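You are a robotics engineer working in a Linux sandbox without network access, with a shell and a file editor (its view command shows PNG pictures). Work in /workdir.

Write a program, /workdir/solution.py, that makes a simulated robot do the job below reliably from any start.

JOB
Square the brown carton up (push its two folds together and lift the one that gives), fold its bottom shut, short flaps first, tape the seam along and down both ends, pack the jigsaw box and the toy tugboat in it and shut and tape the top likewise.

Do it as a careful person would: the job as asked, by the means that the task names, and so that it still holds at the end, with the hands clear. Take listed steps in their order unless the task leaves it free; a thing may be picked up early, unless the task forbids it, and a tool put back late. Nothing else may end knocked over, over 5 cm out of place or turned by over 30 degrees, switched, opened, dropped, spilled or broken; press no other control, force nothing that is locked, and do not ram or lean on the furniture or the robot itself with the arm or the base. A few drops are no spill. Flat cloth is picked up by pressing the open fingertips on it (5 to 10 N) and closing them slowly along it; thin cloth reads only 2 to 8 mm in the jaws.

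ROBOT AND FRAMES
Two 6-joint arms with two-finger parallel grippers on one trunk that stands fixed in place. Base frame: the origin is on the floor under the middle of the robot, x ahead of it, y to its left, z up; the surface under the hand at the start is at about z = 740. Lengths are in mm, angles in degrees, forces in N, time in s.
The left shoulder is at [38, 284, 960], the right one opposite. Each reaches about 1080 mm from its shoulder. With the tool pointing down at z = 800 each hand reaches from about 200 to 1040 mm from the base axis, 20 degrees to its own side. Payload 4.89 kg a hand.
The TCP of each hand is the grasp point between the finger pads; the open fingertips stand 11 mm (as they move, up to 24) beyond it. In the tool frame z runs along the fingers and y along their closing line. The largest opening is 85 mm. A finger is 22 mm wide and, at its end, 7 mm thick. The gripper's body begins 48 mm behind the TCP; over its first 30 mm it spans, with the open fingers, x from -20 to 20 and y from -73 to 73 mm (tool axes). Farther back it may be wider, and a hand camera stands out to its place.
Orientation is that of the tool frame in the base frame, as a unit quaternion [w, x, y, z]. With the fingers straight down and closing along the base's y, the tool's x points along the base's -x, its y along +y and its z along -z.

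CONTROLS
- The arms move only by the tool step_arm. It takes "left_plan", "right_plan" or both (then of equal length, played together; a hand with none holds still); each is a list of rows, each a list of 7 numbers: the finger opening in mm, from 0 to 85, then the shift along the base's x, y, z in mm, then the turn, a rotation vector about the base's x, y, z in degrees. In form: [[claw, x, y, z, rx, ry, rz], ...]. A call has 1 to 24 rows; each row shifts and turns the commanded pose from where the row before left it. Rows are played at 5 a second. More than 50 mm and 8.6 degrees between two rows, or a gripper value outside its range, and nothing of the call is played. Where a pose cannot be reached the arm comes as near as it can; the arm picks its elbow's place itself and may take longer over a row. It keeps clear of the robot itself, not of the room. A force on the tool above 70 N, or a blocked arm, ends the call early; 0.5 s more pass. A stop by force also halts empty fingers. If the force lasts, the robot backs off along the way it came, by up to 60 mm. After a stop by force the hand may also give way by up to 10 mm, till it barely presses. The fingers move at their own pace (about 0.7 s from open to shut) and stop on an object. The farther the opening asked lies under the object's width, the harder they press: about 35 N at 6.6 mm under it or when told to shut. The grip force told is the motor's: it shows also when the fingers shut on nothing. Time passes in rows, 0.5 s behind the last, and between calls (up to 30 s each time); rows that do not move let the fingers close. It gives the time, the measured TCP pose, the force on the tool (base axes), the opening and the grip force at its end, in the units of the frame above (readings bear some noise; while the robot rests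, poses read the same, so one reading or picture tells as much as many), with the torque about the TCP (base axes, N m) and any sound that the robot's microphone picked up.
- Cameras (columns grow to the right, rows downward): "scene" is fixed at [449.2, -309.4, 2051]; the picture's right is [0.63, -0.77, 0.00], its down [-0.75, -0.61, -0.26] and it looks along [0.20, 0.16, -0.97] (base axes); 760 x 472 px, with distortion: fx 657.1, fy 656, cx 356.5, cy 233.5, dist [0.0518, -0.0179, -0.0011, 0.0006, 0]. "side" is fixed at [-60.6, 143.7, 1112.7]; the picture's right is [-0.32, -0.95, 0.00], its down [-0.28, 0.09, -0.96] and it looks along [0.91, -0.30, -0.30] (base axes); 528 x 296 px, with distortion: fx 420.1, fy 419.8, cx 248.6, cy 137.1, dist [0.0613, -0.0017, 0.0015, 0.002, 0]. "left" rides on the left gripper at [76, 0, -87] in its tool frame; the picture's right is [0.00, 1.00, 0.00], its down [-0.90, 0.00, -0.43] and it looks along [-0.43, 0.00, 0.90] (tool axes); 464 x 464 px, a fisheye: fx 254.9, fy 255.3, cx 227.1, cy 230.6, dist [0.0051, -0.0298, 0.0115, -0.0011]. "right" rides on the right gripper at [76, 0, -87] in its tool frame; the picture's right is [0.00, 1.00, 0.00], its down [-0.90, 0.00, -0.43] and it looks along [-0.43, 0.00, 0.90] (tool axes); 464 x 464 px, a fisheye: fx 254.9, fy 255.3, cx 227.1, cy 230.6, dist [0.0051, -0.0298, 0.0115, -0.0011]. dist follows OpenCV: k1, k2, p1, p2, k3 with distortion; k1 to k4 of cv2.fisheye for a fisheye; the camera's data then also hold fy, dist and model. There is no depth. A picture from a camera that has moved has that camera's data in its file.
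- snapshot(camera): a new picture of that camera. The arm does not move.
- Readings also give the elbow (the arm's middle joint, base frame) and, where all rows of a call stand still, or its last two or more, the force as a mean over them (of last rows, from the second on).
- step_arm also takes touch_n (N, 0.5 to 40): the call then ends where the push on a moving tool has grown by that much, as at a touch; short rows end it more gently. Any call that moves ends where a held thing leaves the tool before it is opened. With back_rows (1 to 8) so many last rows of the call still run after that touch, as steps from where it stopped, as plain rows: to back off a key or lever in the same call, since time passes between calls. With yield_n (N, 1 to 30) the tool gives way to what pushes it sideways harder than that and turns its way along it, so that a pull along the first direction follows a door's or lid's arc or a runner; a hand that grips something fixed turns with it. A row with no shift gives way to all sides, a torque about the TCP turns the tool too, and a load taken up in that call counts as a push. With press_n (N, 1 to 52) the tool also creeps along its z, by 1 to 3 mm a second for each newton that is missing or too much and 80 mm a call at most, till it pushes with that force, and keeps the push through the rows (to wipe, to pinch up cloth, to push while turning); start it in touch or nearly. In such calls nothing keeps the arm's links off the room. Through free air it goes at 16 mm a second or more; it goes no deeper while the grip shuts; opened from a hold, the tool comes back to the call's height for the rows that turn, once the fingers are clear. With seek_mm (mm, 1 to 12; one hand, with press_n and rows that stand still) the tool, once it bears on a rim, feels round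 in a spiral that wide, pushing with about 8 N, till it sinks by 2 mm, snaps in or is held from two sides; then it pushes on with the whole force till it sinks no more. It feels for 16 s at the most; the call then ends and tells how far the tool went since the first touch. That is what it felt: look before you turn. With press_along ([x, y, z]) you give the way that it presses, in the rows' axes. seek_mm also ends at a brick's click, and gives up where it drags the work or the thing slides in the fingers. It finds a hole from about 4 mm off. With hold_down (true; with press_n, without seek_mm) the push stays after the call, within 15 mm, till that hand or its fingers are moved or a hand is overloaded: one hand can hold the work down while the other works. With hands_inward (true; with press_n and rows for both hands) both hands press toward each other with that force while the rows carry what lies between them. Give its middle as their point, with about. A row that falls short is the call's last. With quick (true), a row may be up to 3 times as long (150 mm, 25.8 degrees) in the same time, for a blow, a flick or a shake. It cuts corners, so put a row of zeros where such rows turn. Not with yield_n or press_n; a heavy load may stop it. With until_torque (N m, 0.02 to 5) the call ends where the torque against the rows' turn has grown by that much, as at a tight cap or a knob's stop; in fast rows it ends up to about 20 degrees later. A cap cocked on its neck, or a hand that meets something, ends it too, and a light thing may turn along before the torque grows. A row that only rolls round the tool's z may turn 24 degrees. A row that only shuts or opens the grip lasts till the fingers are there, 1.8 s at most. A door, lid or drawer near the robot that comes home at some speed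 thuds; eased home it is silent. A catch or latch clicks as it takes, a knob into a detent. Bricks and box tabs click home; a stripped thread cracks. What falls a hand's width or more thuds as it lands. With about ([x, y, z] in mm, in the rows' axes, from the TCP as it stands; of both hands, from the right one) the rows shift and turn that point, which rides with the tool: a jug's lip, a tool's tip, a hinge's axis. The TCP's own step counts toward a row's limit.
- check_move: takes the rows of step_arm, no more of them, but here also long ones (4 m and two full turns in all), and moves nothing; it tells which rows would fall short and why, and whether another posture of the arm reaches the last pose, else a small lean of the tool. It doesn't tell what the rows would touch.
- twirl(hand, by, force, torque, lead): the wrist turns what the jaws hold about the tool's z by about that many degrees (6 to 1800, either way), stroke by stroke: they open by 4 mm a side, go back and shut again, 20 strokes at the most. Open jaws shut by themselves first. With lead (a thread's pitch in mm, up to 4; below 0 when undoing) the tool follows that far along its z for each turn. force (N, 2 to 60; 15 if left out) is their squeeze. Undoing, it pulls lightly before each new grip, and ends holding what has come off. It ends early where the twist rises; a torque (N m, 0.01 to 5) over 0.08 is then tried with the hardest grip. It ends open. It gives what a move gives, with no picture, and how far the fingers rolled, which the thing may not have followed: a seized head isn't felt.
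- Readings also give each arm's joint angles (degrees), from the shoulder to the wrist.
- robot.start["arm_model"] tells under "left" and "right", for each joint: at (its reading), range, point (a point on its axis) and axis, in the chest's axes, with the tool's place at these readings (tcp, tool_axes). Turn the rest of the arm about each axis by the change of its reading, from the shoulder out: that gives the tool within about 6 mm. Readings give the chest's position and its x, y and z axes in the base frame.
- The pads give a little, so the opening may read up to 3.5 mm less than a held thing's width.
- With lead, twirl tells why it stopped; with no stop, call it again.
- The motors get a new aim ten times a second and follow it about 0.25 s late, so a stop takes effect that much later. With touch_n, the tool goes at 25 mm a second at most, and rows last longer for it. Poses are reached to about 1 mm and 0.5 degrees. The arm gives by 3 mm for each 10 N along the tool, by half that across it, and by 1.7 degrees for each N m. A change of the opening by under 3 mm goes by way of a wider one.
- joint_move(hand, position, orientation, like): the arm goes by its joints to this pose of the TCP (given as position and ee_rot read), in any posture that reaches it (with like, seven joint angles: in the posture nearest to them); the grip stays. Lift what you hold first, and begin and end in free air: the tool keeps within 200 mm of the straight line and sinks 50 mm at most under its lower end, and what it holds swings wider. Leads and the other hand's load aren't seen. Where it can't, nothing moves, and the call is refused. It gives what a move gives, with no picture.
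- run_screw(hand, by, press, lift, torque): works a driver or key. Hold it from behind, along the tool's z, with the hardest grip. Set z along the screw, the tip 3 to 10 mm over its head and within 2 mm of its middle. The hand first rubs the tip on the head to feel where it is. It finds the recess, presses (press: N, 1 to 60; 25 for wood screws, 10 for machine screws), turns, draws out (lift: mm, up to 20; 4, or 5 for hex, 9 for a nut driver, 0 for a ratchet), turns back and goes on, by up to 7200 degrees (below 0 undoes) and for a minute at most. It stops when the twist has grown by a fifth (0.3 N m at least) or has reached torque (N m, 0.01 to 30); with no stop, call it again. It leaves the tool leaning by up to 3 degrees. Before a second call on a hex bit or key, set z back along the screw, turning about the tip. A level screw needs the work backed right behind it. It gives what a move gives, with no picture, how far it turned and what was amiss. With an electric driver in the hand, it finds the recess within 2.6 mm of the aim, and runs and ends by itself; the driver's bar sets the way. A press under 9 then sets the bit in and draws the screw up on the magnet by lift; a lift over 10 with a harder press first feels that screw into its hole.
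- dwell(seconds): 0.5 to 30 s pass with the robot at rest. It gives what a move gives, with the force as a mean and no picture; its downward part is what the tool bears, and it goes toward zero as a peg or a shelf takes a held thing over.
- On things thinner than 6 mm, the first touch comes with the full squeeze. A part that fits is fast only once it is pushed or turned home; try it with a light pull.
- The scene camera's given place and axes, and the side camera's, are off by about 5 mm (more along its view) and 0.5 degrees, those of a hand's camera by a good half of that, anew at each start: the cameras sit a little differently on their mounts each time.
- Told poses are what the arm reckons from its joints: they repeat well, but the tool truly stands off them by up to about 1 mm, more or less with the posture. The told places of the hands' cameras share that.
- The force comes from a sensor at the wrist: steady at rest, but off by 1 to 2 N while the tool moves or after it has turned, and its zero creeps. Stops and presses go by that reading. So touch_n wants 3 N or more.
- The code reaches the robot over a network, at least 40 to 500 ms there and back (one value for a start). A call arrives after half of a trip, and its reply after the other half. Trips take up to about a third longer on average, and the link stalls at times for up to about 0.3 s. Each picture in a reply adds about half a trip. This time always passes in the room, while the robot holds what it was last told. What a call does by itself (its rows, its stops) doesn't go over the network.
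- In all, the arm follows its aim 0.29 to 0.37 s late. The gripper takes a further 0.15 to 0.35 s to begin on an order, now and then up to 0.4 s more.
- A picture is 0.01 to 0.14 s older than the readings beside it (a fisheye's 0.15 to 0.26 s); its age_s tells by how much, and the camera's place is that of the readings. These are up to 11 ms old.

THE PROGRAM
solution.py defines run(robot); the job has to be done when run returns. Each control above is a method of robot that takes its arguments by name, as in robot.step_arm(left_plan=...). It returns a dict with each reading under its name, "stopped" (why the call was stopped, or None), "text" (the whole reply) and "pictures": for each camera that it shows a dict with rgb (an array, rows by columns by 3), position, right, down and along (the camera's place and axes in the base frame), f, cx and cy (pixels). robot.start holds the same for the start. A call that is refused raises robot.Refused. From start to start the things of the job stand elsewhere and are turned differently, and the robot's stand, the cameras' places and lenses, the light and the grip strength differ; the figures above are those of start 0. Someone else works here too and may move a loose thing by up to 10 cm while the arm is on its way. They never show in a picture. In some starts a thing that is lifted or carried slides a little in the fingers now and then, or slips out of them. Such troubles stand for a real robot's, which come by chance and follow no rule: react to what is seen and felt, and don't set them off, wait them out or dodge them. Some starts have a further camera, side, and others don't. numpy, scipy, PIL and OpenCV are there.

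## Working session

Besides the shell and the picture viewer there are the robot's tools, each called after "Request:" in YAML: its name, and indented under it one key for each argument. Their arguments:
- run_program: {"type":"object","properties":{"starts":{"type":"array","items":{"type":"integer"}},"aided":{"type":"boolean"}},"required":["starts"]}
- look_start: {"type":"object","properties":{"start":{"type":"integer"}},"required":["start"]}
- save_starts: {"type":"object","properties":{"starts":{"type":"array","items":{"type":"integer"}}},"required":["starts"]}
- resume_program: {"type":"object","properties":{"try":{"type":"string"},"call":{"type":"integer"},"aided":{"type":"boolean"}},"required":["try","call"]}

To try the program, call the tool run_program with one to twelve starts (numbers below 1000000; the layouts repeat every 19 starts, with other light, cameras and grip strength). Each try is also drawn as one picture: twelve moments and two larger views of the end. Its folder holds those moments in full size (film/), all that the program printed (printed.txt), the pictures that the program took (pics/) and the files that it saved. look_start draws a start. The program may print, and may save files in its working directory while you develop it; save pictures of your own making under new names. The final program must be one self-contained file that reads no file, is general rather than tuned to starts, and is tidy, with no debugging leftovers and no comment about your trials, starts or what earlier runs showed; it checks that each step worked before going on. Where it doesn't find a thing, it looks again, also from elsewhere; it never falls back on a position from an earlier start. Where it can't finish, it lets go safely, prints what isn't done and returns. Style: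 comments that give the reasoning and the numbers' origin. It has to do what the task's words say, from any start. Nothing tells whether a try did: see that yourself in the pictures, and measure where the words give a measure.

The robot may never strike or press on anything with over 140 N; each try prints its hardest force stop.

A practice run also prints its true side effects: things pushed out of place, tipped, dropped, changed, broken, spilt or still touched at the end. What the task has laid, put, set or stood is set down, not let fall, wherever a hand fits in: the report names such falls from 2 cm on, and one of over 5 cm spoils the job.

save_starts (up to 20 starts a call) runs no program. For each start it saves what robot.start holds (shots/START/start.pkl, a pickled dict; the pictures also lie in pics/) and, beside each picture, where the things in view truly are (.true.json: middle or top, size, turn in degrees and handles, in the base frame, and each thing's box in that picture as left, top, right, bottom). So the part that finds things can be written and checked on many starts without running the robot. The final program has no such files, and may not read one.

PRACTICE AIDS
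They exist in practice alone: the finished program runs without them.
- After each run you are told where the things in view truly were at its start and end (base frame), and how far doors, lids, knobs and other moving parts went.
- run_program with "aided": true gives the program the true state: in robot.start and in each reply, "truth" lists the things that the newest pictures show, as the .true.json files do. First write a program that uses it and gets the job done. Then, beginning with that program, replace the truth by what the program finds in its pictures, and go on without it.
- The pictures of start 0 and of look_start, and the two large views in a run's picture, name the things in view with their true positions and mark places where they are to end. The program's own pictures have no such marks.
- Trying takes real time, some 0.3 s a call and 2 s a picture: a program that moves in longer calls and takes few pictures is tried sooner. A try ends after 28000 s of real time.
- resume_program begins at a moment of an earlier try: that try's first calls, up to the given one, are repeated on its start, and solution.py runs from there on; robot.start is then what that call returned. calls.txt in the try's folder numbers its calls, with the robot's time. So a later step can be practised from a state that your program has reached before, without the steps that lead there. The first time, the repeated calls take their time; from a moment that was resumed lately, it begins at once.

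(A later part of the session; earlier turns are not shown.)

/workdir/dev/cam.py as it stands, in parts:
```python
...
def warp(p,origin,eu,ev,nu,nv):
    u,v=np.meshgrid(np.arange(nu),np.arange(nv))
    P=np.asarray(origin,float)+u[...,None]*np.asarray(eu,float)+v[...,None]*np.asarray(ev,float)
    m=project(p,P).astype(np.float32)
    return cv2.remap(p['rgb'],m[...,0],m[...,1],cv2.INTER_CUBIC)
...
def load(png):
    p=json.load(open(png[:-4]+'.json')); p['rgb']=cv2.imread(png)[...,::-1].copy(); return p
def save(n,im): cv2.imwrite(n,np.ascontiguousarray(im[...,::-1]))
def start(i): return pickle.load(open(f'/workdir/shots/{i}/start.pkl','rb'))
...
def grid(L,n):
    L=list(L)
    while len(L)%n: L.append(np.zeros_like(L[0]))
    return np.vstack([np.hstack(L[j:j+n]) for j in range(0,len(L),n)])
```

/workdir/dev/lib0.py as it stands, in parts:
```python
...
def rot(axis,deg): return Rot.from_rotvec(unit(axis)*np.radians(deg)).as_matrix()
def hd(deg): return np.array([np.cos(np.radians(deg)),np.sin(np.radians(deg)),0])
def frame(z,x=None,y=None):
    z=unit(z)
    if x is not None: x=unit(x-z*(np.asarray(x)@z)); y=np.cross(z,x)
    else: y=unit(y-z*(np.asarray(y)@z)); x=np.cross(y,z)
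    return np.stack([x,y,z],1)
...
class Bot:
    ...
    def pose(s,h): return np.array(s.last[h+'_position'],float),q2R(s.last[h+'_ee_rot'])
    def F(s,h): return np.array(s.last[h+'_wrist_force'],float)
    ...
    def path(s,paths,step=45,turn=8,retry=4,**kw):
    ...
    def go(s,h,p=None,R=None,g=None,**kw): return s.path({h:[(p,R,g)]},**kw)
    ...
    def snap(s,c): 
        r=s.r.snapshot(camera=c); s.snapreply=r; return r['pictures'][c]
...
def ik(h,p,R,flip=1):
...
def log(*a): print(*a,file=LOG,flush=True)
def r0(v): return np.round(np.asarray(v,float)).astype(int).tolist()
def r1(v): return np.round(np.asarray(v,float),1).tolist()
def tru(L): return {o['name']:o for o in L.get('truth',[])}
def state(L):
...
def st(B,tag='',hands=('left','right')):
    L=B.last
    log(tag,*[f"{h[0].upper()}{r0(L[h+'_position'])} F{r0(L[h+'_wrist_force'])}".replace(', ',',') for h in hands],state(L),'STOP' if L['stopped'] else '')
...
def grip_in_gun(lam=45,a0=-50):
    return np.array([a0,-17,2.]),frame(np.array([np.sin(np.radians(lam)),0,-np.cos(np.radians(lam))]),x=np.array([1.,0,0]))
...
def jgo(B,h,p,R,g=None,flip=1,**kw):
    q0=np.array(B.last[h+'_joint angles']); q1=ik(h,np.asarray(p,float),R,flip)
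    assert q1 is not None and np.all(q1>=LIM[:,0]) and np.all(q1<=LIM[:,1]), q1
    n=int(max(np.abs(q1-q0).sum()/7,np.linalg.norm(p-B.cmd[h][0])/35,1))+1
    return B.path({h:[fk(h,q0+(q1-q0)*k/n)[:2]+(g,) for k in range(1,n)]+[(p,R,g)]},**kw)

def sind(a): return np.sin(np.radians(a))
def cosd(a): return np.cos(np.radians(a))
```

```bash
cd /workdir/dev; cat e13.py; cat e14.py; cat e16.py; cat e17.py
```

```text
def run(robot):
    B=Bot(robot); B.gap={'left':25,'right':25}
    T=tru(B.last); M=(np.array(T['brown carton front bottom flap']['pivot'])+T['brown carton back bottom flap']['pivot'])/2; log(M)
    u=hd(0.5); v=hd(90.5); e=np.array([-10.5,0,22]); S={'left':1,'right':-1}
    def tip(h,a,r=48,off=0,lean=25):
        o=S[h]*v; R=frame(-Z-o*np.tan(np.radians(lean)),x=o)
        return M+o*77+r*(-sind(a)*o+cosd(a)*Z)+2*(cosd(a)*o+sind(a)*Z)-R@e+off,R,25
    B.path({h:[(B.cmd[h][0]+S[h]*v*120,None,None)] for h in S})
    for h in('right','left'): log(r0(ik(h,*tip(h,0)[:2]))); jgo(B,h,*tip(h,0,off=S[h]*v*30+Z*70))
    B.path({h:[tip(h,0,off=S[h]*v*15)] for h in S}); st(B,'pre'); B.snap('scene')
    for a in [10,30,50,65,75,85,92,100]:
        ok=B.path({h:[tip(h,a)]*3 for h in S},step=6); st(B,f'a={a}')
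        if not ok: break
    B.snap('left'); B.snap('scene')
    for w in (0,30):
        if w:
            B.path({h:[tip(h,a) for a in(60,75,90,96)] for h in S},step=6); st(B,'again')
            B.last=robot.dwell(seconds=30); st(B,'dwell')
        for a in [85,75,60,45,30]:
            ok=B.path({h:[tip(h,a)]*3 for h in S},step=6); st(B,f'a={a}')
def run(robot):
    B=Bot(robot); B.gap={'left':25,'right':25}
    M=np.array([641,-116,931.]); u=hd(0); v=hd(90); g=dict(centre=[961,-420,769.],yaw=59); G=rot(Z,g['yaw']); grip=grip_in_gun()
    B.path({'left':[(B.cmd['left'][0]+v*40+Z*100,None,85)],'right':[(B.cmd['right'][0]-v*60+Z*60,None,55)]})
    p=np.array(g['centre'])+G@grip[0]; R=G@grip[1]
    jgo(B,'right',p+Z*200-R[:,2]*60,R,55)
    B.path({'right':[(p-R[:,2]*90,R,55)]}); B.go('right',p,step=15); B.go('right',g=0)
    B.go('right',p+Z*250,step=25); st(B,'gun')
    RL=frame(-Z+u*np.tan(np.radians(20)),x=-u); pl=M-u*85-RL[:,2]*11+Z*4
    jgo(B,'left',pl+Z*90,RL,85); B.last=robot.dwell(seconds=.5); FL=B.F('left')
    for z in (40,25,15,8,4,0,-4,-8):
        B.go('left',pl+Z*z,step=8); st(B,f'z{z} {r0(B.F("left")-FL)}',[])
    B.snap('left')
    c=-v; m=-u; S=M+u*(113.5+12)-Z*45
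    q,Q=gun_tool(S+u*25,c,-5,grip); log(r0(ik('right',q,Q))); jgo(B,'right',q+Z*110,Q); B.go('right',q)
    B.last=robot.dwell(seconds=.5); F0=B.F('right'); st(B,'ready'); B.snap('scene'); B.snap('right')
M=np.array([641,-116,929.]); u=hd(0); v=hd(90); grip=grip_in_gun(); c=-v
def tools(B,F0):
    def rep(t):
        p,R=B.pose('right'); G=R@grip[1].T; rc=p+G@(ROLLER-grip[0])-M
        log(t,'roller',r1(rc),'F',r1(B.F('right')-F0),'L',r0(B.F('left')),state(B.last)[:44])
    def pose(x,z,nx,nz,F,pitch):
        "roller centre at (x,z), pressed with F against the outward normal (nx,nz)"
        n=nx*u+nz*Z; G=gun_tool(M,c,pitch,grip)[1]@grip[1].T; ax=unit(G@(ROLLER-grip[0])*[1,0,1]); f=F*n
        return gun_tool(M+u*x+Z*z-0.6*ax*(f@ax)-1.9*(f-ax*(f@ax)),c,pitch,grip)+(0,)
    return rep,pose
def run(robot):
    B=Bot(robot); B.gap={'left':85,'right':0}
    F0=B.F('right'); rep,pose=tools(B,F0)
    B.go('left',B.cmd['left'][0]-Z*13,step=4); st(B,'hold')
    def gun(*seq,step=5): B.path({'right':[pose(*s) for s in seq]},step=step)
    gun((140,-55,1,0,0,-5),(126,-55,1,0,5.5,-5)); rep('press')
    gun((126,-20,1,0,5.5,0),(126,-5,1,0,5.5,5)); rep('up')
    for s in((124,2,.8,.6,4,12),(119,8,.5,.86,3,20),(112,12,0,1,2,28),(105,12,0,1,3,30),(103,12,0,1,7,30)): gun(s,step=3); rep('edge')
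    for x in (80,50): gun((x,12,0,1,7,30)); rep('top')
    B.snap('right')
    p=B.cmd['left'][0]; B.go('left',p+Z*20,step=5); rep('left up'); B.go('left',p+Z*50-u*20); B.go('left',p+Z*50-u*20+v*170)
    RL=frame(-Z-v*np.tan(np.radians(30)),x=v); pl=M+u*40+v*50-RL@np.array([10.5,0,18.5])
    jgo(B,'left',pl+v*120+Z*50,RL,60); B.go('left',pl+Z*20); B.go('left',pl-Z*8,step=5); rep('left down'); B.snap('left'); B.snap('scene')
    gun((-50,12,0,1,7,30)); rep('top'); gun((-106,12,0,1,7,35)); rep('top')
    for s in((-114,9,0,1,4,38),(-121,4,-.6,.8,2,42),(-126,-3,-1,0,1,45),(-126,-8,-1,0,5.5,45)): gun(s,step=3); rep('edge')
    for z in (-30,-55): gun((-126,z,-1,0,5.5,48)); rep('down')
    gun((-128,-55,-1,0,0,48)); rep('off')
    for k in range(1,7): gun((-128-8*k,-55,-1,0,0,48)); rep('away')
    B.snap('right'); B.snap('side')
    gun((-176,100,-1,0,0,30),step=30); B.go('right',B.cmd['right'][0]-v*200+u*150)
    B.go('left',B.cmd['left'][0]+Z*100)
    for eye in(M+[230,120,130],M+[-200,80,110]):
        jgo(B,'left',*campose(eye,M+(eye-M)*[.4,0,0],Z)); B.snap('left')
def run(robot):
    B=Bot(robot); B.gap={'left':60,'right':0}; M=np.array([641,-116,929.])
    B.snap('side'); B.snap('scene')
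    for eye,t in((M+[165,150,130],M+[90,0,-10]),):
        jgo(B,'left',*campose(eye,t,Z)); B.snap('left')
```

```bash
cd /workdir/dev; cat cam.py; cat v.py; cat l.sh; cat gunpos.py
```

```text
import numpy as np, cv2, json, pickle
def project(p, P):
    P=np.asarray(P,float); d=P-np.asarray(p['position'])
    x=d@np.asarray(p['right']); y=d@np.asarray(p['down']); z=d@np.asarray(p['along'])
    k=p.get('dist',[0]*5)
    if p.get('model')=='fisheye':
        r=np.hypot(x,y)+1e-9; th=np.arctan2(r,z)
        td=th*(1+k[0]*th**2+k[1]*th**4+k[2]*th**6+k[3]*th**8)
        a=x/r*td; b=y/r*td
    else:
        z=np.maximum(z,1e-3)
        a0=x/z;b0=y/z;r2=a0*a0+b0*b0
        g=1+k[0]*r2+k[1]*r2*r2+k[4]*r2**3
        a=a0*g+2*k[2]*a0*b0+k[3]*(r2+2*a0*a0); b=b0*g+k[2]*(r2+2*b0*b0)+2*k[3]*a0*b0
    return np.stack([p['f']*a+p['cx'],p.get('fy',p['f'])*b+p['cy']],-1)
def ray(p,uv):
    uv=np.asarray(uv,float).reshape(-1,1,2)
    K=np.array([[p['f'],0,p['cx']],[0,p.get('fy',p['f']),p['cy']],[0,0,1]])
    if p.get('model')=='fisheye': n=cv2.fisheye.undistortPoints(uv,K,np.array(p['dist'],float))
    else: n=cv2.undistortPoints(uv,K,np.array(p['dist'],float))
    n=n.reshape(-1,2)
    d=n[:,:1]*np.asarray(p['right'])+n[:,1:]*np.asarray(p['down'])+np.asarray(p['along'])
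    return d/np.linalg.norm(d,axis=1,keepdims=True)
def onplane(p,uv,z):
    d=ray(p,uv); o=np.asarray(p['position']); return o+d*((z-o[2])/d[:,2])[:,None]
def warp(p,origin,eu,ev,nu,nv):
    u,v=np.meshgrid(np.arange(nu),np.arange(nv))
    P=np.asarray(origin,float)+u[...,None]*np.asarray(eu,float)+v[...,None]*np.asarray(ev,float)
    m=project(p,P).astype(np.float32)
    return cv2.remap(p['rgb'],m[...,0],m[...,1],cv2.INTER_CUBIC)
def top(p,z=740,x0=1300,y0=700,s=3,nx=1300,ny=1500):
    return warp(p,[x0,y0,z],[0,-s,0],[-s,0,0],int(ny/s),int(nx/s))
def load(png):
    p=json.load(open(png[:-4]+'.json')); p['rgb']=cv2.imread(png)[...,::-1].copy(); return p
def save(n,im): cv2.imwrite(n,np.ascontiguousarray(im[...,::-1]))
def start(i): return pickle.load(open(f'/workdir/shots/{i}/start.pkl','rb'))
def truth(i):
    T={}
    for c in ('scene','left','right','side'):
        try:
            for o in json.load(open(f'/workdir/shots/{i}/pics/000_{c}.true.json'))['things']: T.setdefault(o['name'],o)
        except FileNotFoundError: pass
    return T
def grid(L,n):
    L=list(L)
    while len(L)%n: L.append(np.zeros_like(L[0]))
    return np.vstack([np.hstack(L[j:j+n]) for j in range(0,len(L),n)])
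#!/usr/bin/env python3
"usage: v.py [run] specs... ; spec = camera[:index or slice][@x0,y0,x1,y1]; writes pics/a.png"
import sys,glob,os,cv2,numpy as np
a=sys.argv[1:]; runs=sorted(glob.glob('/workdir/runs/*')); run=runs[-1]; H=330; W=1400
if a and a[0].isdigit(): run=glob.glob(f'/workdir/runs/{int(a[0]):03d}_*')[0]; a=a[1:]
L=[]
for s in a:
    if s.startswith('H='): H=int(s[2:]); continue
    crop=None
    if '@' in s: s,c=s.split('@'); crop=list(map(int,c.split(',')))
    cam,_,ix=s.partition(':')
    fs=sorted(glob.glob(f'{run}/film/*')) if cam=='film' else (sorted(glob.glob(f'{run}/{cam[1:]}*.png')) if cam[0]=='/' else [f for f in sorted(glob.glob(f'{run}/pics/*_{cam}.png')) if '/000_' not in f])
    if ix: fs=eval(f'fs[{ix}]') if ':' in ix else [fs[int(i)] for i in ix.split(',')]
    for f in fs:
        im=cv2.imread(f)
        if crop: im=im[crop[1]:crop[3],crop[0]:crop[2]]
        k=H/im.shape[0]; im=cv2.resize(im,(int(im.shape[1]*k),H),interpolation=cv2.INTER_CUBIC if k>1 else cv2.INTER_AREA)
        if cam in('left','right') and im.mean()<90: im=(255*(im/255.)**.75).astype(np.uint8)
        cv2.putText(im,os.path.basename(f)[:-4],(3,14),0,.45,(0,255,255),1); L.append(im)
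rows=[[]]
for im in L:
    if rows[-1] and sum(i.shape[1] for i in rows[-1])+im.shape[1]>W: rows.append([])
    rows[-1].append(im)
if L:
    R=[np.hstack([cv2.copyMakeBorder(i,0,max(j.shape[0] for j in r)-i.shape[0],0,0,0) for i in r]) for r in rows]; w=max(r.shape[1] for r in R)
    cv2.imwrite('/workdir/pics/a.png',np.vstack([cv2.copyMakeBorder(r,0,0,0,w-r.shape[1],0) for r in R]))
print(run)
#!/bin/bash
r=$(ls -d /workdir/runs/* | tail -1); [ -n "$1" ] && r=$(ls -d /workdir/runs/$(printf %03d $1)_*); cat $r/log.txt; tail -1 $r/calls.txt
from cam import *
out={}
for i in range(19):
    p=start(i)['pictures']['scene']; z=795
    im=warp(p,[1400,400,z],[0,-2,0],[-2,0,0],600,400)
    f=cv2.GaussianBlur(im,(0,0),1).astype(float); r,g,b=f[...,0],f[...,1],f[...,2]
    m=((r>1.9*g)&(r>1.9*b)&(r>60)&(g<1.5*b)).astype(np.uint8)
    m=cv2.morphologyEx(m,cv2.MORPH_OPEN,np.ones((3,3)))
    n,l,st,c=cv2.connectedComponentsWithStats(m)
    res=[]
    for k in range(1,n):
        if st[k,4]>250:
            pts=np.argwhere(l==k); P=np.stack([1400-2.*pts[:,0],400-2.*pts[:,1]],1).astype(np.float32)
            (cx,cy),(w,h),a=cv2.minAreaRect(P)
            if w<h: w,h,a=h,w,a+90
            if (abs(w-h)<12 and h>55) or w>95: res.append((round(cx),round(cy),round(w),round(h),round(a),'dR',round(np.hypot(cx-60,cy+420)),'dL',round(np.hypot(cx-60,cy-420))))
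    print(i,res)
```

View /workdir/start0/pics/000_scene.png

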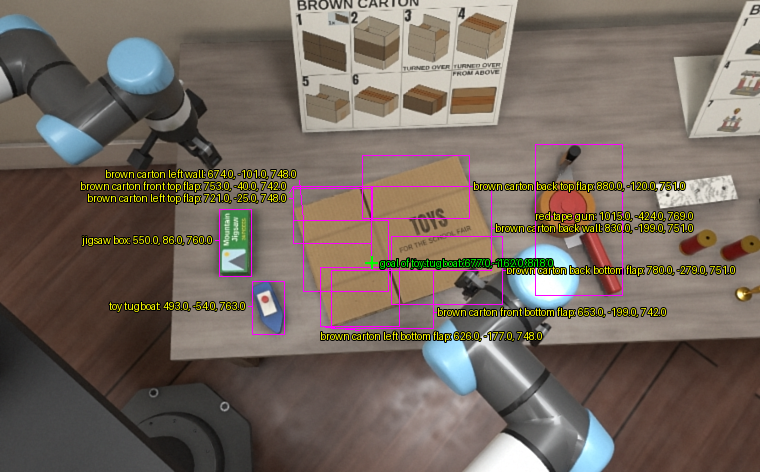

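```bash
cd /workdir; ls shots/2 shots/2/pics; python3 -c "
import json
d=json.load(open('shots/2/pics/000_scene.true.json'))
for o in (d if isinstance(d,list) else d.get('things',d)): print(o)
"; ls runs | tail -5
```

```text
shots/2:
pics
start.pkl

shots/2/pics:
000_left.json
000_left.png
000_left.true.json
000_right.json
000_right.png
000_right.true.json
000_scene.json
000_scene.png
000_scene.true.json
000_side.json
000_side.png
000_side.true.json
{'name': 'brown carton', 'centre': [639.0, -128.0, 742.0], 'size': [220.0, 111.0, 4.0], 'yaw': -29.0, 'tilt': 0, 'foot_top_z': [740.0, 743.0]}
{'name': 'jigsaw box', 'centre': [569.0, 128.0, 760.0], 'size': [130.0, 55.0, 40.0], 'yaw': -85.0, 'tilt': 0, 'foot_top_z': [740.0, 780.0], 'box': [176, 237, 256, 284]}
{'name': 'brown carton inside', 'top': [615.0, -171.0, 818.0], 'size': [208.0, 138.0], 'yaw': -29.0}
{'name': 'toy tugboat', 'centre': [438.0, 15.0, 763.0], 'size': [107.0, 45.0, 46.0], 'yaw': 132.0, 'tilt': 0, 'foot_top_z': [740.0, 786.0], 'box': [214, 326, 276, 363]}
{'name': 'brown carton back bottom flap', 'centre': [724.0, -283.0, 751.0], 'handles': [[741.0, -326.0, 751.0]], 'moves': 'turns', 'axis': [0.87, -0.48, 0.0], 'pivot': [743.0, -249.0, 751.0], 'now': 0.0, 'shut_open': [90.0, 0.0], 'box': [393, 208, 500, 307]}
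{'name': 'brown carton left top flap', 'centre': [651.0, -32.0, 748.0], 'handles': [[666.0, -6.0, 748.0]], 'moves': 'turns', 'axis': [-0.87, 0.48, -0.03], 'pivot': [633.0, -66.0, 748.0], 'now': 0.0, 'shut_open': [90.0, 0.0], 'box': [271, 212, 352, 287]}
{'name': 'brown carton front bottom flap', 'centre': [593.0, -210.0, 742.0], 'handles': [[547.0, -219.0, 742.0]], 'moves': 'turns', 'axis': [-0.87, 0.48, 0.0], 'pivot': [612.0, -177.0, 742.0], 'now': 0.0, 'shut_open': [90.0, 0.0], 'box': [336, 278, 440, 362]}
{'name': 'brown carton back wall', 'centre': [770.0, -200.0, 751.0], 'moves': 'turns', 'axis': [-0.48, -0.87, 0.0], 'pivot': [866.0, -254.0, 749.0], 'now': 178.0, 'shut_open': [90.0, 0.0], 'box': [352, 168, 473, 278]}
{'name': 'brown carton front top flap', 'centre': [684.0, -46.0, 742.0], 'handles': [[698.0, -20.0, 742.0]], 'moves': 'turns', 'axis': [0.87, -0.48, 0.0], 'pivot': [665.0, -79.0, 742.0], 'now': 0.0, 'shut_open': [90.0, 0.0], 'box': [270, 209, 353, 283]}
{'name': 'brown carton left bottom flap', 'centre': [564.0, -190.0, 748.0], 'handles': [[571.0, -227.0, 749.0]], 'moves': 'turns', 'axis': [0.87, -0.48, 0.03], 'pivot': [583.0, -156.0, 748.0], 'now': 0.0, 'shut_open': [90.0, 0.0], 'box': [331, 278, 417, 360]}
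{'name': 'brown carton left wall', 'centre': [608.0, -111.0, 748.0], 'moves': 'turns', 'axis': [-0.48, -0.87, 0.0], 'pivot': [673.0, -147.0, 749.0], 'now': 2.0, 'shut_open': [90.0, 0.0], 'box': [294, 238, 390, 330]}
{'name': 'red tape gun', 'centre': [961.0, -420.0, 769.0], 'size': [307.0, 125.0, 58.0], 'yaw': 59.0, 'tilt': 0, 'foot_top_z': [740.0, 798.0], 'handles': [[927.0, -509.0, 769.0]], 'box': [501, 93, 596, 199]}
{'name': 'brown carton back top flap', 'centre': [815.0, -118.0, 751.0], 'handles': [[830.0, -92.0, 751.0]], 'moves': 'turns', 'axis': [-0.87, 0.48, 0.0], 'pivot': [797.0, -152.0, 751.0], 'now': 0.0, 'shut_open': [90.0, 0.0], 'box': [328, 144, 432, 235]}
027_start2
028_start2
029_start2
030_start2
031_start2
```

```bash
cd /workdir/dev; cat > e18.py <<'E'
def clamp_pose(M,u,h,pitch,gap_half,lean=32):
    v=np.cross(Z,u); o=v if h=='left' else -v
    d=-Z*cosd(pitch)-u*sind(pitch); R=frame(d*cosd(lean)-o*sind(lean),x=o)
    return M+o*gap_half-R@np.array([-10.5,0,18.5]),R,60
def tipover(B,M,u,M1,p0=-45):
    H=('left','right'); v=np.cross(Z,u)
    for h in H:
        p,R,g=clamp_pose(M,u,h,p0,79+35); log(h,r0(ik(h,p,R)))
        jgo(B,h,p+Z*130,R,g)
    B.path({h:[clamp_pose(M,u,h,p0,79+35),clamp_pose(M,u,h,p0,79+8)] for h in H}); st(B,'pre')
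    B.last=B.r.dwell(seconds=.5); F0={h:B.F(h) for h in H}
    for w in (81,79,77,75.5,74,72.5):
        B.path({h:[clamp_pose(M,u,h,p0,w)]*3 for h in H},step=3)
        f=[(B.F('left')-F0['left'])@v,(F0['right']-B.F('right'))@v]; log('w',w,r1(f))
        if min(f)>9: break
    top=740+165
    seq=[(M*[1,1,0]+Z*top,p0)]+[(M*[1,1,0]+(M1-M)*[1,1,0]*k/6+Z*top,p0+15*k) for k in range(1,7)]
    B.path({h:[clamp_pose(m,u,h,p,w) for m,p in seq] for h in H},step=15,turn=5); st(B,'turned'); B.snap('scene')
    B.path({h:[clamp_pose(M1+Z*8,u,h,p0+90,w)] for h in H},step=15); st(B,'low')
    B.last=B.r.dwell(seconds=.5); F0={h:B.F(h) for h in H}
    for z in (4,2,0,-2,-4):
        B.path({h:[clamp_pose(M1+Z*z,u,h,p0+90,w)]*3 for h in H},step=3)
        f=sum((B.F(h)-F0[h])[2] for h in H); log('z',z,r1(f))
        if f>3: break
    B.path({h:[clamp_pose(M1+Z*z,u,h,p0+90,79+10),clamp_pose(M1+Z*z,u,h,p0+90,79+40),clamp_pose(M1+Z*150,u,h,p0+90,79+50)] for h in H},step=20); st(B,'off'); B.snap('scene')
def run(robot):
    B=Bot(robot); B.gap={'left':60,'right':0}; M=np.array([641,-116,871.5]); u=hd(0)
    g=dict(centre=[961,-420,769.],yaw=59); G=rot(Z,g['yaw']); grip=grip_in_gun()
    p=np.array(g['centre'])+G@grip[0]; R=G@grip[1]
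    jgo(B,'right',p+Z*220,R); B.go('right',p+Z*15); B.go('right',p-Z*5,step=3,touch_n=3); log('down',r1(B.pose('right')[0]-p))
    B.go('right',g=55); B.go('right',p-R[:,2]*90); B.go('right',p-R[:,2]*90+Z*200); B.snap('scene'); log(tru(B.snapreply).get('red tape gun'))
    tipover(B,M,u,np.array([641,-116,740+114.]))
    tipover(B,np.array([641,-116,740+114.]),u,np.array([641,-116,740+58.5]))
    for n,o in tru(B.snapreply).items(): log(n,o.get('centre'),o.get('now'),o.get('pivot'),o.get('top'))
E
cat lib0.py e18.py > ../solution.py
```

```text
(no output)
```

Request:
resume_program:
  try: "030_start2"
  call: 152
  aided: true

```text
start 2: the program ran to its end; ended at 470 s after 49 calls; force stops 0; side effects: none; picture: runs/032_start2/film.png
truly, at the start (base frame, mm): brown carton middle [639.0, -128.0, 742.0], turned -29.0 degrees; jigsaw box middle [569.0, 128.0, 760.0], turned -85.0 degrees; brown carton inside top [615.0, -171.0, 818.0], turned -29.0 degrees; toy tugboat middle [438.0, 15.0, 763.0], turned 132.0 degrees; brown carton back bottom flap middle [724.0, -283.0, 751.0], turned to 0.0 degrees (shut 90.0, open 0.0); brown carton left top flap middle [651.0, -32.0, 748.0], turned to 0.0 degrees (shut 90.0, open 0.0); brown carton front bottom flap middle [593.0, -210.0, 742.0], turned to 0.0 degrees (shut 90.0, open 0.0); brown carton back wall middle [770.0, -200.0, 751.0], turned to 178.0 degrees (shut 90.0, open 0.0); brown carton front top flap middle [684.0, -46.0, 742.0], turned to 0.0 degrees (shut 90.0, open 0.0); brown carton left bottom flap middle [564.0, -190.0, 748.0], turned to 0.0 degrees (shut 90.0, open 0.0); brown carton left wall middle [608.0, -111.0, 748.0], turned to 2.0 degrees (shut 90.0, open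 0.0); red tape gun middle [961.0, -420.0, 769.0], turned 59.0 degrees; brown carton back top flap middle [815.0, -118.0, 751.0], turned to 0.0 degrees (shut 90.0, open 0.0)
truly, at the end (base frame, mm): brown carton middle [642.0, -193.0, 797.0], turned 180.0 degrees; jigsaw box middle [569.0, 128.0, 760.0], turned -85.0 degrees; brown carton inside top [642.0, -116.0, 748.0], turned 180.0 degrees; toy tugboat middle [438.0, 15.0, 763.0], turned 132.0 degrees; brown carton front top flap middle [642.0, -193.0, 891.0], turned to 0.3 degrees (shut 90.0, open 0.0); brown carton back top flap middle [641.0, -40.0, 891.0], turned to 1.2 degrees (shut 90.0, open 0.0); brown carton back wall middle [641.0, -39.0, 797.0], turned to 90.5 degrees (shut 90.0, open 0.0); brown carton left top flap middle [753.0, -116.0, 887.0], turned to 0.0 degrees (shut 90.0, open 0.0); brown carton right top flap middle [530.0, -116.0, 887.0], turned to 1.0 degrees (shut 90.0, open 0.0); brown carton front bottom flap middle [642.0, -155.0, 742.0], turned to 90.1 degrees (shut 90.0, open 0.0); brown carton left wall middle [753.0, -116.0, 797.0], turned to 89.5 degrees (shut 90.0, open 0.0); brown carton back bottom flap middle [641.0, -77.0, 742.0], turned to 90.0 degrees (shut 90.0, open 0.0); brown carton right wall middle [530.0, -116.0, 797.0], turned to 89.5 degrees (shut 90.0, open 0.0); brown carton left bottom flap middle [715.0, -116.0, 746.0], turned to 89.8 degrees (shut 90.0, open 0.0); brown carton right bottom flap middle [568.0, -116.0, 746.0], turned to 89.8 degrees (shut 90.0, open 0.0); leaflet middle [986.0, 53.0, 873.0], turned -48.0 degrees
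truly, parts that move: brown carton back bottom flap turns from 90 (shut) to 0 (open) degrees: 0 at the start, 0 to 90.3 on the way, 90 at the end; brown carton left top flap turns from 90 (shut) to 0 (open) degrees: 0 at the start, 0 to 0 on the way, 0 at the end; brown carton front bottom flap turns from 90 (shut) to 0 (open) degrees: 0 at the start, 0 to 90.2 on the way, 90.1 at the end; brown carton back wall turns from 90 (shut) to 0 (open) degrees: 178 at the start, 90.5 to 178 on the way, 90.5 at the end; brown carton front top flap turns from 90 (shut) to 0 (open) degrees: 0 at the start, 0 to 0.3 on the way, 0.3 at the end; brown carton left bottom flap turns from 90 (shut) to 0 (open) degrees: 0 at the start, 0 to 90 on the way, 89.8 at the end; brown carton left wall turns from 90 (shut) to 0 (open) degrees: 2 at the start, 2 to 89.5 on the way, 89.5 at the end; brown carton back top flap turns from 90 (shut) to 0 (open) degrees: 0 at the start, 0 to 1.2 on the way, 1.2 at the end
```

```bash
cd /workdir/dev; ./l.sh; ./v.py H=260 scene@180,60,640,420
```

```text
down [-0.1, -0.2, -0.5]
{'name': 'red tape gun', 'centre': [961.0, -420.0, 769.0], 'size': [307.0, 125.0, 58.0], 'yaw': 59.0, 'tilt': 0, 'foot_top_z': [740.0, 798.0], 'handles': [[927.0, -509.0, 769.0]]}
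left [17, 37, 0, 117, 205, 71, -77]
right [-12, 29, 0, 132, 199, 50, -101]
pre L[634,-10,879] F[-4,3,3] R[634,-221,878] F[-2,10,2] C[642,-193,871] y0 t90 Kb=90 Kt=1 W=90 Fb=90 Lb=90 Rb=90  
w 81 [0.6, -0.2]
w 79 [2.9, 1.4]
w 77 [6.6, 6.6]
w 75.5 [10.0, 9.2]
turned L[649,-18,912] F[2,13,1] R[649,-213,912] F[-4,-3,0] C[644,-193,907] y1 t90 Kb=90 Kt=1 W=90 Fb=90 Lb=90 Rb=90 Rt=1  
low L[649,-18,870] F[3,13,2] R[649,-214,870] F[-2,-3,3] C[645,-193,866] y3 t90 Kb=90 Kt=1 W=90 Fb=90 Lb=90 Rb=90 Rt=5  
z 4 -0.7
z 2 -1.3
z 0 -0.5
z -2 1.5
z -4 6.2
   !! stopped in row 3 (right hand): the held thing left the tool
off L[648,31,1010] F[1,3,1] R[648,-263,1011] F[-3,8,1] C[652,-192,853] y90 t90 Kb=90 Kt=1 W=90 Fb=90 Lb=90 Rb=90 Rt=1  
left [17, 40, 0, 117, 207, 71, -77]
right [-12, 32, 0, 132, 202, 50, -101]
pre L[634,-12,861] F[-5,3,2] R[634,-221,861] F[-2,10,2] C[652,-192,853] y90 t90 Kb=90 Kt=1 W=90 Fb=90 Lb=90 Rb=90 Rt=1  
w 81 [-0.5, -0.1]
w 79 [2.6, 3.0]
w 77 [8.5, 9.2]
w 75.5 [12.4, 12.8]
turned L[648,-19,911] F[2,14,0] R[649,-213,912] F[-4,-4,1] C[642,-193,894] y180 t90 Kb=90 Kt=1 W=90 Fb=90 Lb=90 Rb=90 Rt=1  
low L[649,-18,814] F[1,16,2] R[649,-213,815] F[-4,-4,5] C[642,-193,797] y180 t90 Kb=90 Kt=1 W=90 Fb=90 Lb=90 Rb=90 Rt=1  
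z 4 6.1
   !! stopped in row 3 (left hand): the held thing left the tool
off L[648,30,955] F[1,2,1] R[648,-262,955] F[-3,8,0] C[642,-193,797] y180 t90 Kb=90 Kt=1 W=90 Fb=90 Lb=90 Rb=90 Rt=1  
brown carton [642.0, -193.0, 797.0] None None None
jigsaw box [569.0, 128.0, 760.0] None None None
brown carton inside None None None [642.0, -116.0, 748.0]
toy tugboat [438.0, 15.0, 763.0] None None None
brown carton front top flap [642.0, -193.0, 891.0] 0.3 [642.0, -193.0, 853.0] None
brown carton back top flap [641.0, -40.0, 891.0] 1.2 [641.0, -39.0, 853.0] None
brown carton back wall [641.0, -39.0, 797.0] 90.5 [531.0, -41.0, 797.0] None
brown carton left top flap [753.0, -116.0, 887.0] 0.0 [753.0, -116.0, 849.0] None
brown carton right top flap [530.0, -116.0, 887.0] 1.0 [530.0, -116.0, 849.0] None
brown carton front bottom flap [642.0, -155.0, 742.0] 90.1 [642.0, -193.0, 742.0] None
brown carton left wall [753.0, -116.0, 797.0] 89.5 [751.0, -41.0, 797.0] None
brown carton back bottom flap [641.0, -77.0, 742.0] 90.0 [641.0, -39.0, 742.0] None
brown carton right wall [530.0, -116.0, 797.0] 89.5 [532.0, -191.0, 797.0] None
brown carton left bottom flap [715.0, -116.0, 746.0] 89.8 [753.0, -116.0, 746.0] None
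brown carton right bottom flap [568.0, -116.0, 746.0] 89.8 [530.0, -116.0, 746.0] None
leaflet [986.0, 53.0, 873.0] None None None
201 469.6 s snapshot
/workdir/runs/032_start2
```

```bash
cd /workdir/dev
cat > e19.py <<'E'
def pack(B,h,name,M,du,off,zg,go):
    o=tru(B.last).get(name) or tru(B.snapreply)[name]; c=np.array(o['centre']); a=hd(o['yaw'])
    if a[1]<0: a=-a
    R=frame(-Z,x=a); p=c*[1,1,0]-a*off+Z*zg
    jgo(B,h,p+Z*210,R,go); B.go(h,p+Z*90); B.snap(h); B.go(h,p,step=15); B.go(h,g=0); log('grip',B.last[h+'_finger_gap']); w=B.last[h+'_finger_gap']; B.snap(h)
    B.go(h,p+Z*215,step=25); R1=frame(-Z,x=hd(90)); q=M+hd(0)*du-hd(90)*off+Z*(zg+8)
    B.go(h,q+Z*207,R1); B.snap(h); B.last=B.r.dwell(seconds=.5); F0=B.F(h)
    for z in (150,120,100,80,60,45,30,15,5,0,-3):
        B.path({h:[(q+Z*z,None,None)]*2},step=15); T=tru(B.last); log(z,r1(B.F(h)-F0),state(B.last),T.get(name,{}).get('centre'))
        if (B.F(h)-F0)[2]>4: break
    B.snap(h); B.go(h,g=w+12); B.go(h,q+Z*210,step=20); B.snap(h); log(state(B.snapreply),tru(B.snapreply).get(name))
def run(robot):
    B=Bot(robot); B.gap={'left':60,'right':60}; M=np.array([642,-116,0.])
    B.go('right',B.cmd['right'][0]+[0,-150,60]); B.snap('scene')
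    pack(B,'left','jigsaw box',M,34,25,779,80)
    B.snap('scene')
    pack(B,'left','toy tugboat',M,-36,15,775,75)
    B.snap('scene')
E
cat lib0.py e19.py > ../solution.py
```

```text
(no output)
```

Request:
resume_program:
  try: "032_start2"
  call: 201
  aided: true

```text
start 2: the program ran to its end; ended at 540 s after 50 calls; force stops 0; side effects: jigsaw box was dropped, not set down; jigsaw box was let fall 6 cm into its place; picture: runs/033_start2/film.png
truly, at the start (base frame, mm): brown carton middle [639.0, -128.0, 742.0], turned -29.0 degrees; jigsaw box middle [569.0, 128.0, 760.0], turned -85.0 degrees; brown carton inside top [615.0, -171.0, 818.0], turned -29.0 degrees; toy tugboat middle [438.0, 15.0, 763.0], turned 132.0 degrees; brown carton back bottom flap middle [724.0, -283.0, 751.0], turned to 0.0 degrees (shut 90.0, open 0.0); brown carton left top flap middle [651.0, -32.0, 748.0], turned to 0.0 degrees (shut 90.0, open 0.0); brown carton front bottom flap middle [593.0, -210.0, 742.0], turned to 0.0 degrees (shut 90.0, open 0.0); brown carton back wall middle [770.0, -200.0, 751.0], turned to 178.0 degrees (shut 90.0, open 0.0); brown carton front top flap middle [684.0, -46.0, 742.0], turned to 0.0 degrees (shut 90.0, open 0.0); brown carton left bottom flap middle [564.0, -190.0, 748.0], turned to 0.0 degrees (shut 90.0, open 0.0); brown carton left wall middle [608.0, -111.0, 748.0], turned to 2.0 degrees (shut 90.0, open 0.0); red tape gun middle [961.0, -420.0, 769.0], turned 59.0 degrees; brown carton back top flap middle [815.0, -118.0, 751.0], turned to 0.0 degrees (shut 90.0, open 0.0)
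truly, at the end (base frame, mm): brown carton middle [638.0, -189.0, 797.0], turned 178.0 degrees; jigsaw box middle [673.0, -122.0, 767.0], turned -92.0 degrees; brown carton inside top [640.0, -112.0, 748.0], turned 178.0 degrees; toy tugboat middle [610.0, -116.0, 769.0], turned 90.0 degrees; brown carton front top flap middle [638.0, -189.0, 891.0], turned to 0.7 degrees (shut 90.0, open 0.0); brown carton right top flap middle [528.0, -109.0, 887.0], turned to 1.0 degrees (shut 90.0, open 0.0); brown carton back top flap middle [641.0, -35.0, 891.0], turned to -1.5 degrees (shut 90.0, open 0.0); brown carton left top flap middle [751.0, -116.0, 887.0], turned to 0.0 degrees (shut 90.0, open 0.0); brown carton right wall middle [528.0, -109.0, 797.0], turned to 89.5 degrees (shut 90.0, open 0.0); brown carton back wall middle [641.0, -36.0, 797.0], turned to 90.5 degrees (shut 90.0, open 0.0); brown carton left wall middle [751.0, -116.0, 797.0], turned to 89.5 degrees (shut 90.0, open 0.0); brown carton right bottom flap middle [566.0, -110.0, 745.0], turned to 89.8 degrees (shut 90.0, open 0.0); brown carton front bottom flap middle [639.0, -151.0, 742.0], turned to 90.1 degrees (shut 90.0, open 0.0); brown carton back bottom flap middle [640.0, -74.0, 742.0], turned to 90.0 degrees (shut 90.0, open 0.0); brown carton left bottom flap middle [713.0, -115.0, 745.0], turned to 89.8 degrees (shut 90.0, open 0.0); red tape gun middle [961.0, -420.0, 769.0], turned 59.0 degrees
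truly, parts that move: brown carton back bottom flap turns from 90 (shut) to 0 (open) degrees: 0 at the start, 0 to 90.3 on the way, 90 at the end; brown carton left top flap turns from 90 (shut) to 0 (open) degrees: 0 at the start, 0 to 0 on the way, 0 at the end; brown carton front bottom flap turns from 90 (shut) to 0 (open) degrees: 0 at the start, 0 to 90.2 on the way, 90.1 at the end; brown carton back wall turns from 90 (shut) to 0 (open) degrees: 178 at the start, 90.5 to 178 on the way, 90.5 at the end; brown carton front top flap turns from 90 (shut) to 0 (open) degrees: 0 at the start, 0 to 1.2 on the way, 0.7 at the end; brown carton left bottom flap turns from 90 (shut) to 0 (open) degrees: 0 at the start, 0 to 90 on the way, 89.8 at the end; brown carton left wall turns from 90 (shut) to 0 (open) degrees: 2 at the start, 2 to 89.5 on the way, 89.5 at the end; brown carton back top flap turns from 90 (shut) to 0 (open) degrees: 0 at the start, -1.7 to 1.2 on the way, -1.5 at the end
```

```bash
cd /workdir/dev; ./l.sh; ./v.py H=270 left
```

```text
grip 54.1
150 [-0.5, -0.2, 0.0] C[642,-193,797] y180 t90 Kb=90 Kt=1 W=90 Fb=90 Lb=90 Rb=90 Rt=1  [676.0, -116.0, 918.0]
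120 [-0.1, -0.4, -0.4] C[642,-193,797] y180 t90 Kb=90 Kt=1 W=90 Fb=90 Lb=90 Rb=90 Rt=1  [676.0, -116.0, 888.0]
100 [0.7, 0.4, -0.5] C[642,-193,797] y180 t90 Kb=90 Kt=1 W=90 Fb=90 Lb=90 Rb=90 Rt=1  [676.0, -116.0, 868.0]
80 [0.1, 0.3, -0.7] C[642,-193,797] y180 t90 Kb=90 Kt=1 W=90 Fb=90 Lb=90 Rb=90 Rt=1  [676.0, -116.0, 848.0]
60 [-0.1, 0.0, -0.4] C[642,-193,797] y180 t90 Kb=90 Kt=1 W=90 Fb=90 Lb=90 Rb=90 Rt=1  [677.0, -116.0, 828.0]
45 [-1.1, -0.2, 16.1] C[642,-193,797] y180 t90 Kb=90 Kt=1 W=90 Fb=90 Ft=1 Lb=90 Rb=90 Rt=1  [678.0, -118.0, 822.0]
C[642,-193,797] y180 t90 Kb=90 Kt=1 W=90 Fb=90 Ft=1 Lb=90 Rb=90 Rt=1  {'name': 'jigsaw box', 'centre': [674.0, -124.0, 767.0], 'size': [130.0, 55.0, 40.0], 'yaw': -91.0, 'tilt': 7, 'foot_top_z': [743.0, 790.0]}
grip 42.2
150 [0.1, 0.3, 0.3] C[642,-193,797] y180 t90 Kb=90 Kt=1 W=90 Fb=90 Ft=1 Lb=90 Rb=90 Rt=1  [606.0, -116.0, 922.0]
120 [-0.1, -0.1, 0.5] C[642,-193,797] y180 t90 Kb=90 Kt=1 W=90 Fb=90 Ft=1 Lb=90 Rb=90 Rt=1  [606.0, -116.0, 892.0]
100 [0.3, 0.1, 0.1] C[642,-193,797] y180 t90 Kb=90 Kt=1 W=90 Fb=90 Ft=1 Lb=90 Rb=90 Rt=1  [606.0, -116.0, 871.0]
80 [0.0, 0.0, 0.8] C[642,-193,797] y180 t90 Kb=90 Kt=1 W=90 Fb=90 Ft=1 Lb=90 Rb=90 Rt=1  [606.0, -116.0, 851.0]
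60 [-0.3, 0.3, 0.4] C[642,-193,797] y180 t90 Kb=90 Kt=1 W=90 Fb=90 Ft=1 Lb=90 Rb=90 Rt=1  [606.0, -116.0, 832.0]
45 [-0.2, -0.4, 1.4] C[642,-193,797] y180 t90 Kb=90 Kt=-1 W=90 Fb=90 Ft=1 Lb=90 Rb=90 Rt=1  [606.0, -116.0, 817.0]
30 [0.0, -0.8, 0.5] C[639,-190,797] y179 t90 Kb=90 Kt=-2 W=90 Fb=90 Ft=1 Lb=90 Rb=90 Rt=1  [606.0, -116.0, 802.0]
15 [0.6, -0.6, 1.2] C[638,-190,797] y178 t90 Kb=90 Kt=-2 W=90 Fb=90 Ft=1 Lb=90 Rb=90 Rt=1  [606.0, -116.0, 787.0]
5 [0.2, -0.8, 0.9] C[638,-189,797] y178 t90 Kb=90 Kt=-2 W=90 Fb=90 Ft=1 Lb=90 Rb=90 Rt=1  [606.0, -116.0, 777.0]
0 [0.2, -0.6, 1.5] C[638,-189,797] y178 t90 Kb=90 Kt=-2 W=90 Fb=90 Ft=1 Lb=90 Rb=90 Rt=1  [606.0, -116.0, 772.0]
-3 [-0.7, 0.1, 3.9] C[638,-189,797] y178 t90 Kb=90 Kt=-2 W=90 Fb=90 Ft=1 Lb=90 Rb=90 Rt=1  [606.0, -116.0, 770.0]
C[638,-189,797] y178 t90 Kb=90 Kt=-2 W=90 Fb=90 Ft=1 Lb=90 Rb=90 Rt=1  {'name': 'toy tugboat', 'centre': [610.0, -116.0, 769.0], 'size': [107.0, 45.0, 46.0], 'yaw': 90.0, 'tilt': 8, 'foot_top_z': [743.0, 796.0]}
251 540.2 s snapshot
/workdir/runs/033_start2
```

View /workdir/pics/a.png

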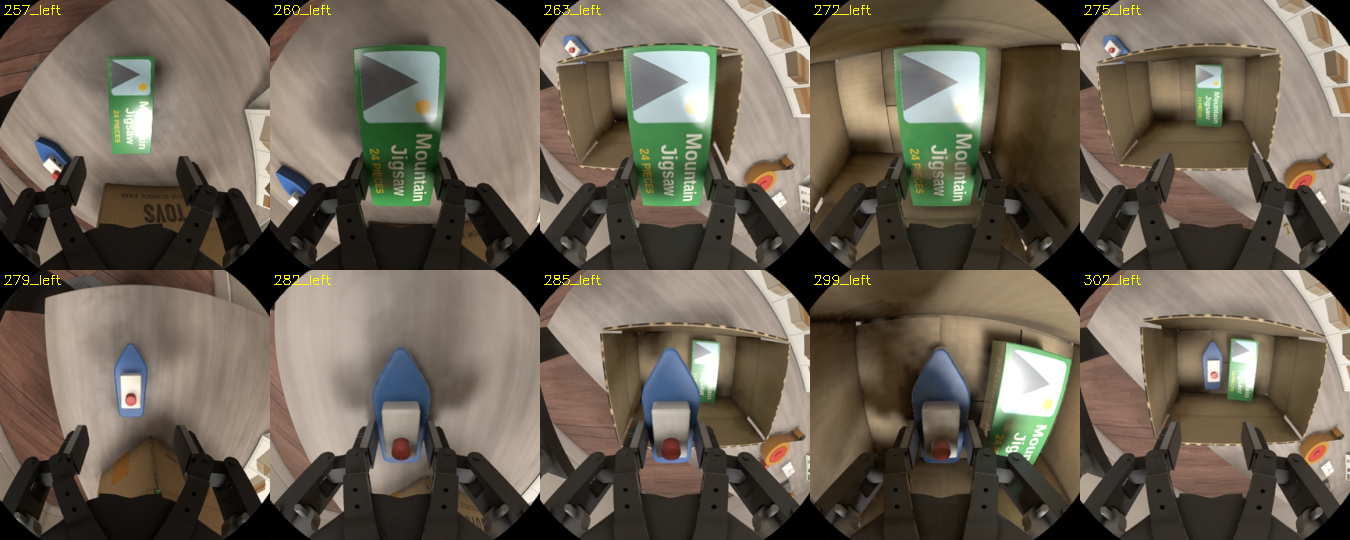

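```bash
cd /workdir/dev
cat > t.py <<'E'
from cam import *
L=[]
for i in range(19):
    p=start(i)['pictures']['scene']; s=4
    im=warp(p,[1350,600,740],[0,-s,0],[-s,0,0],int(1400/s),int(1150/s)).copy()
    def px(x,y): return (int((600-y)/s),int((1350-x)/s))
    cv2.rectangle(im,px(640+113,-120+78),px(640-113,-120-78),(255,0,255),1)
    cv2.putText(im,str(i),(3,16),0,.6,(255,255,0),2); L.append(im)
save('/workdir/pics/a.png',grid(L[:12],4)); save('/workdir/pics/b.png',grid(L[12:],4))
E
python3 t.py
```

```text
(no output)
```

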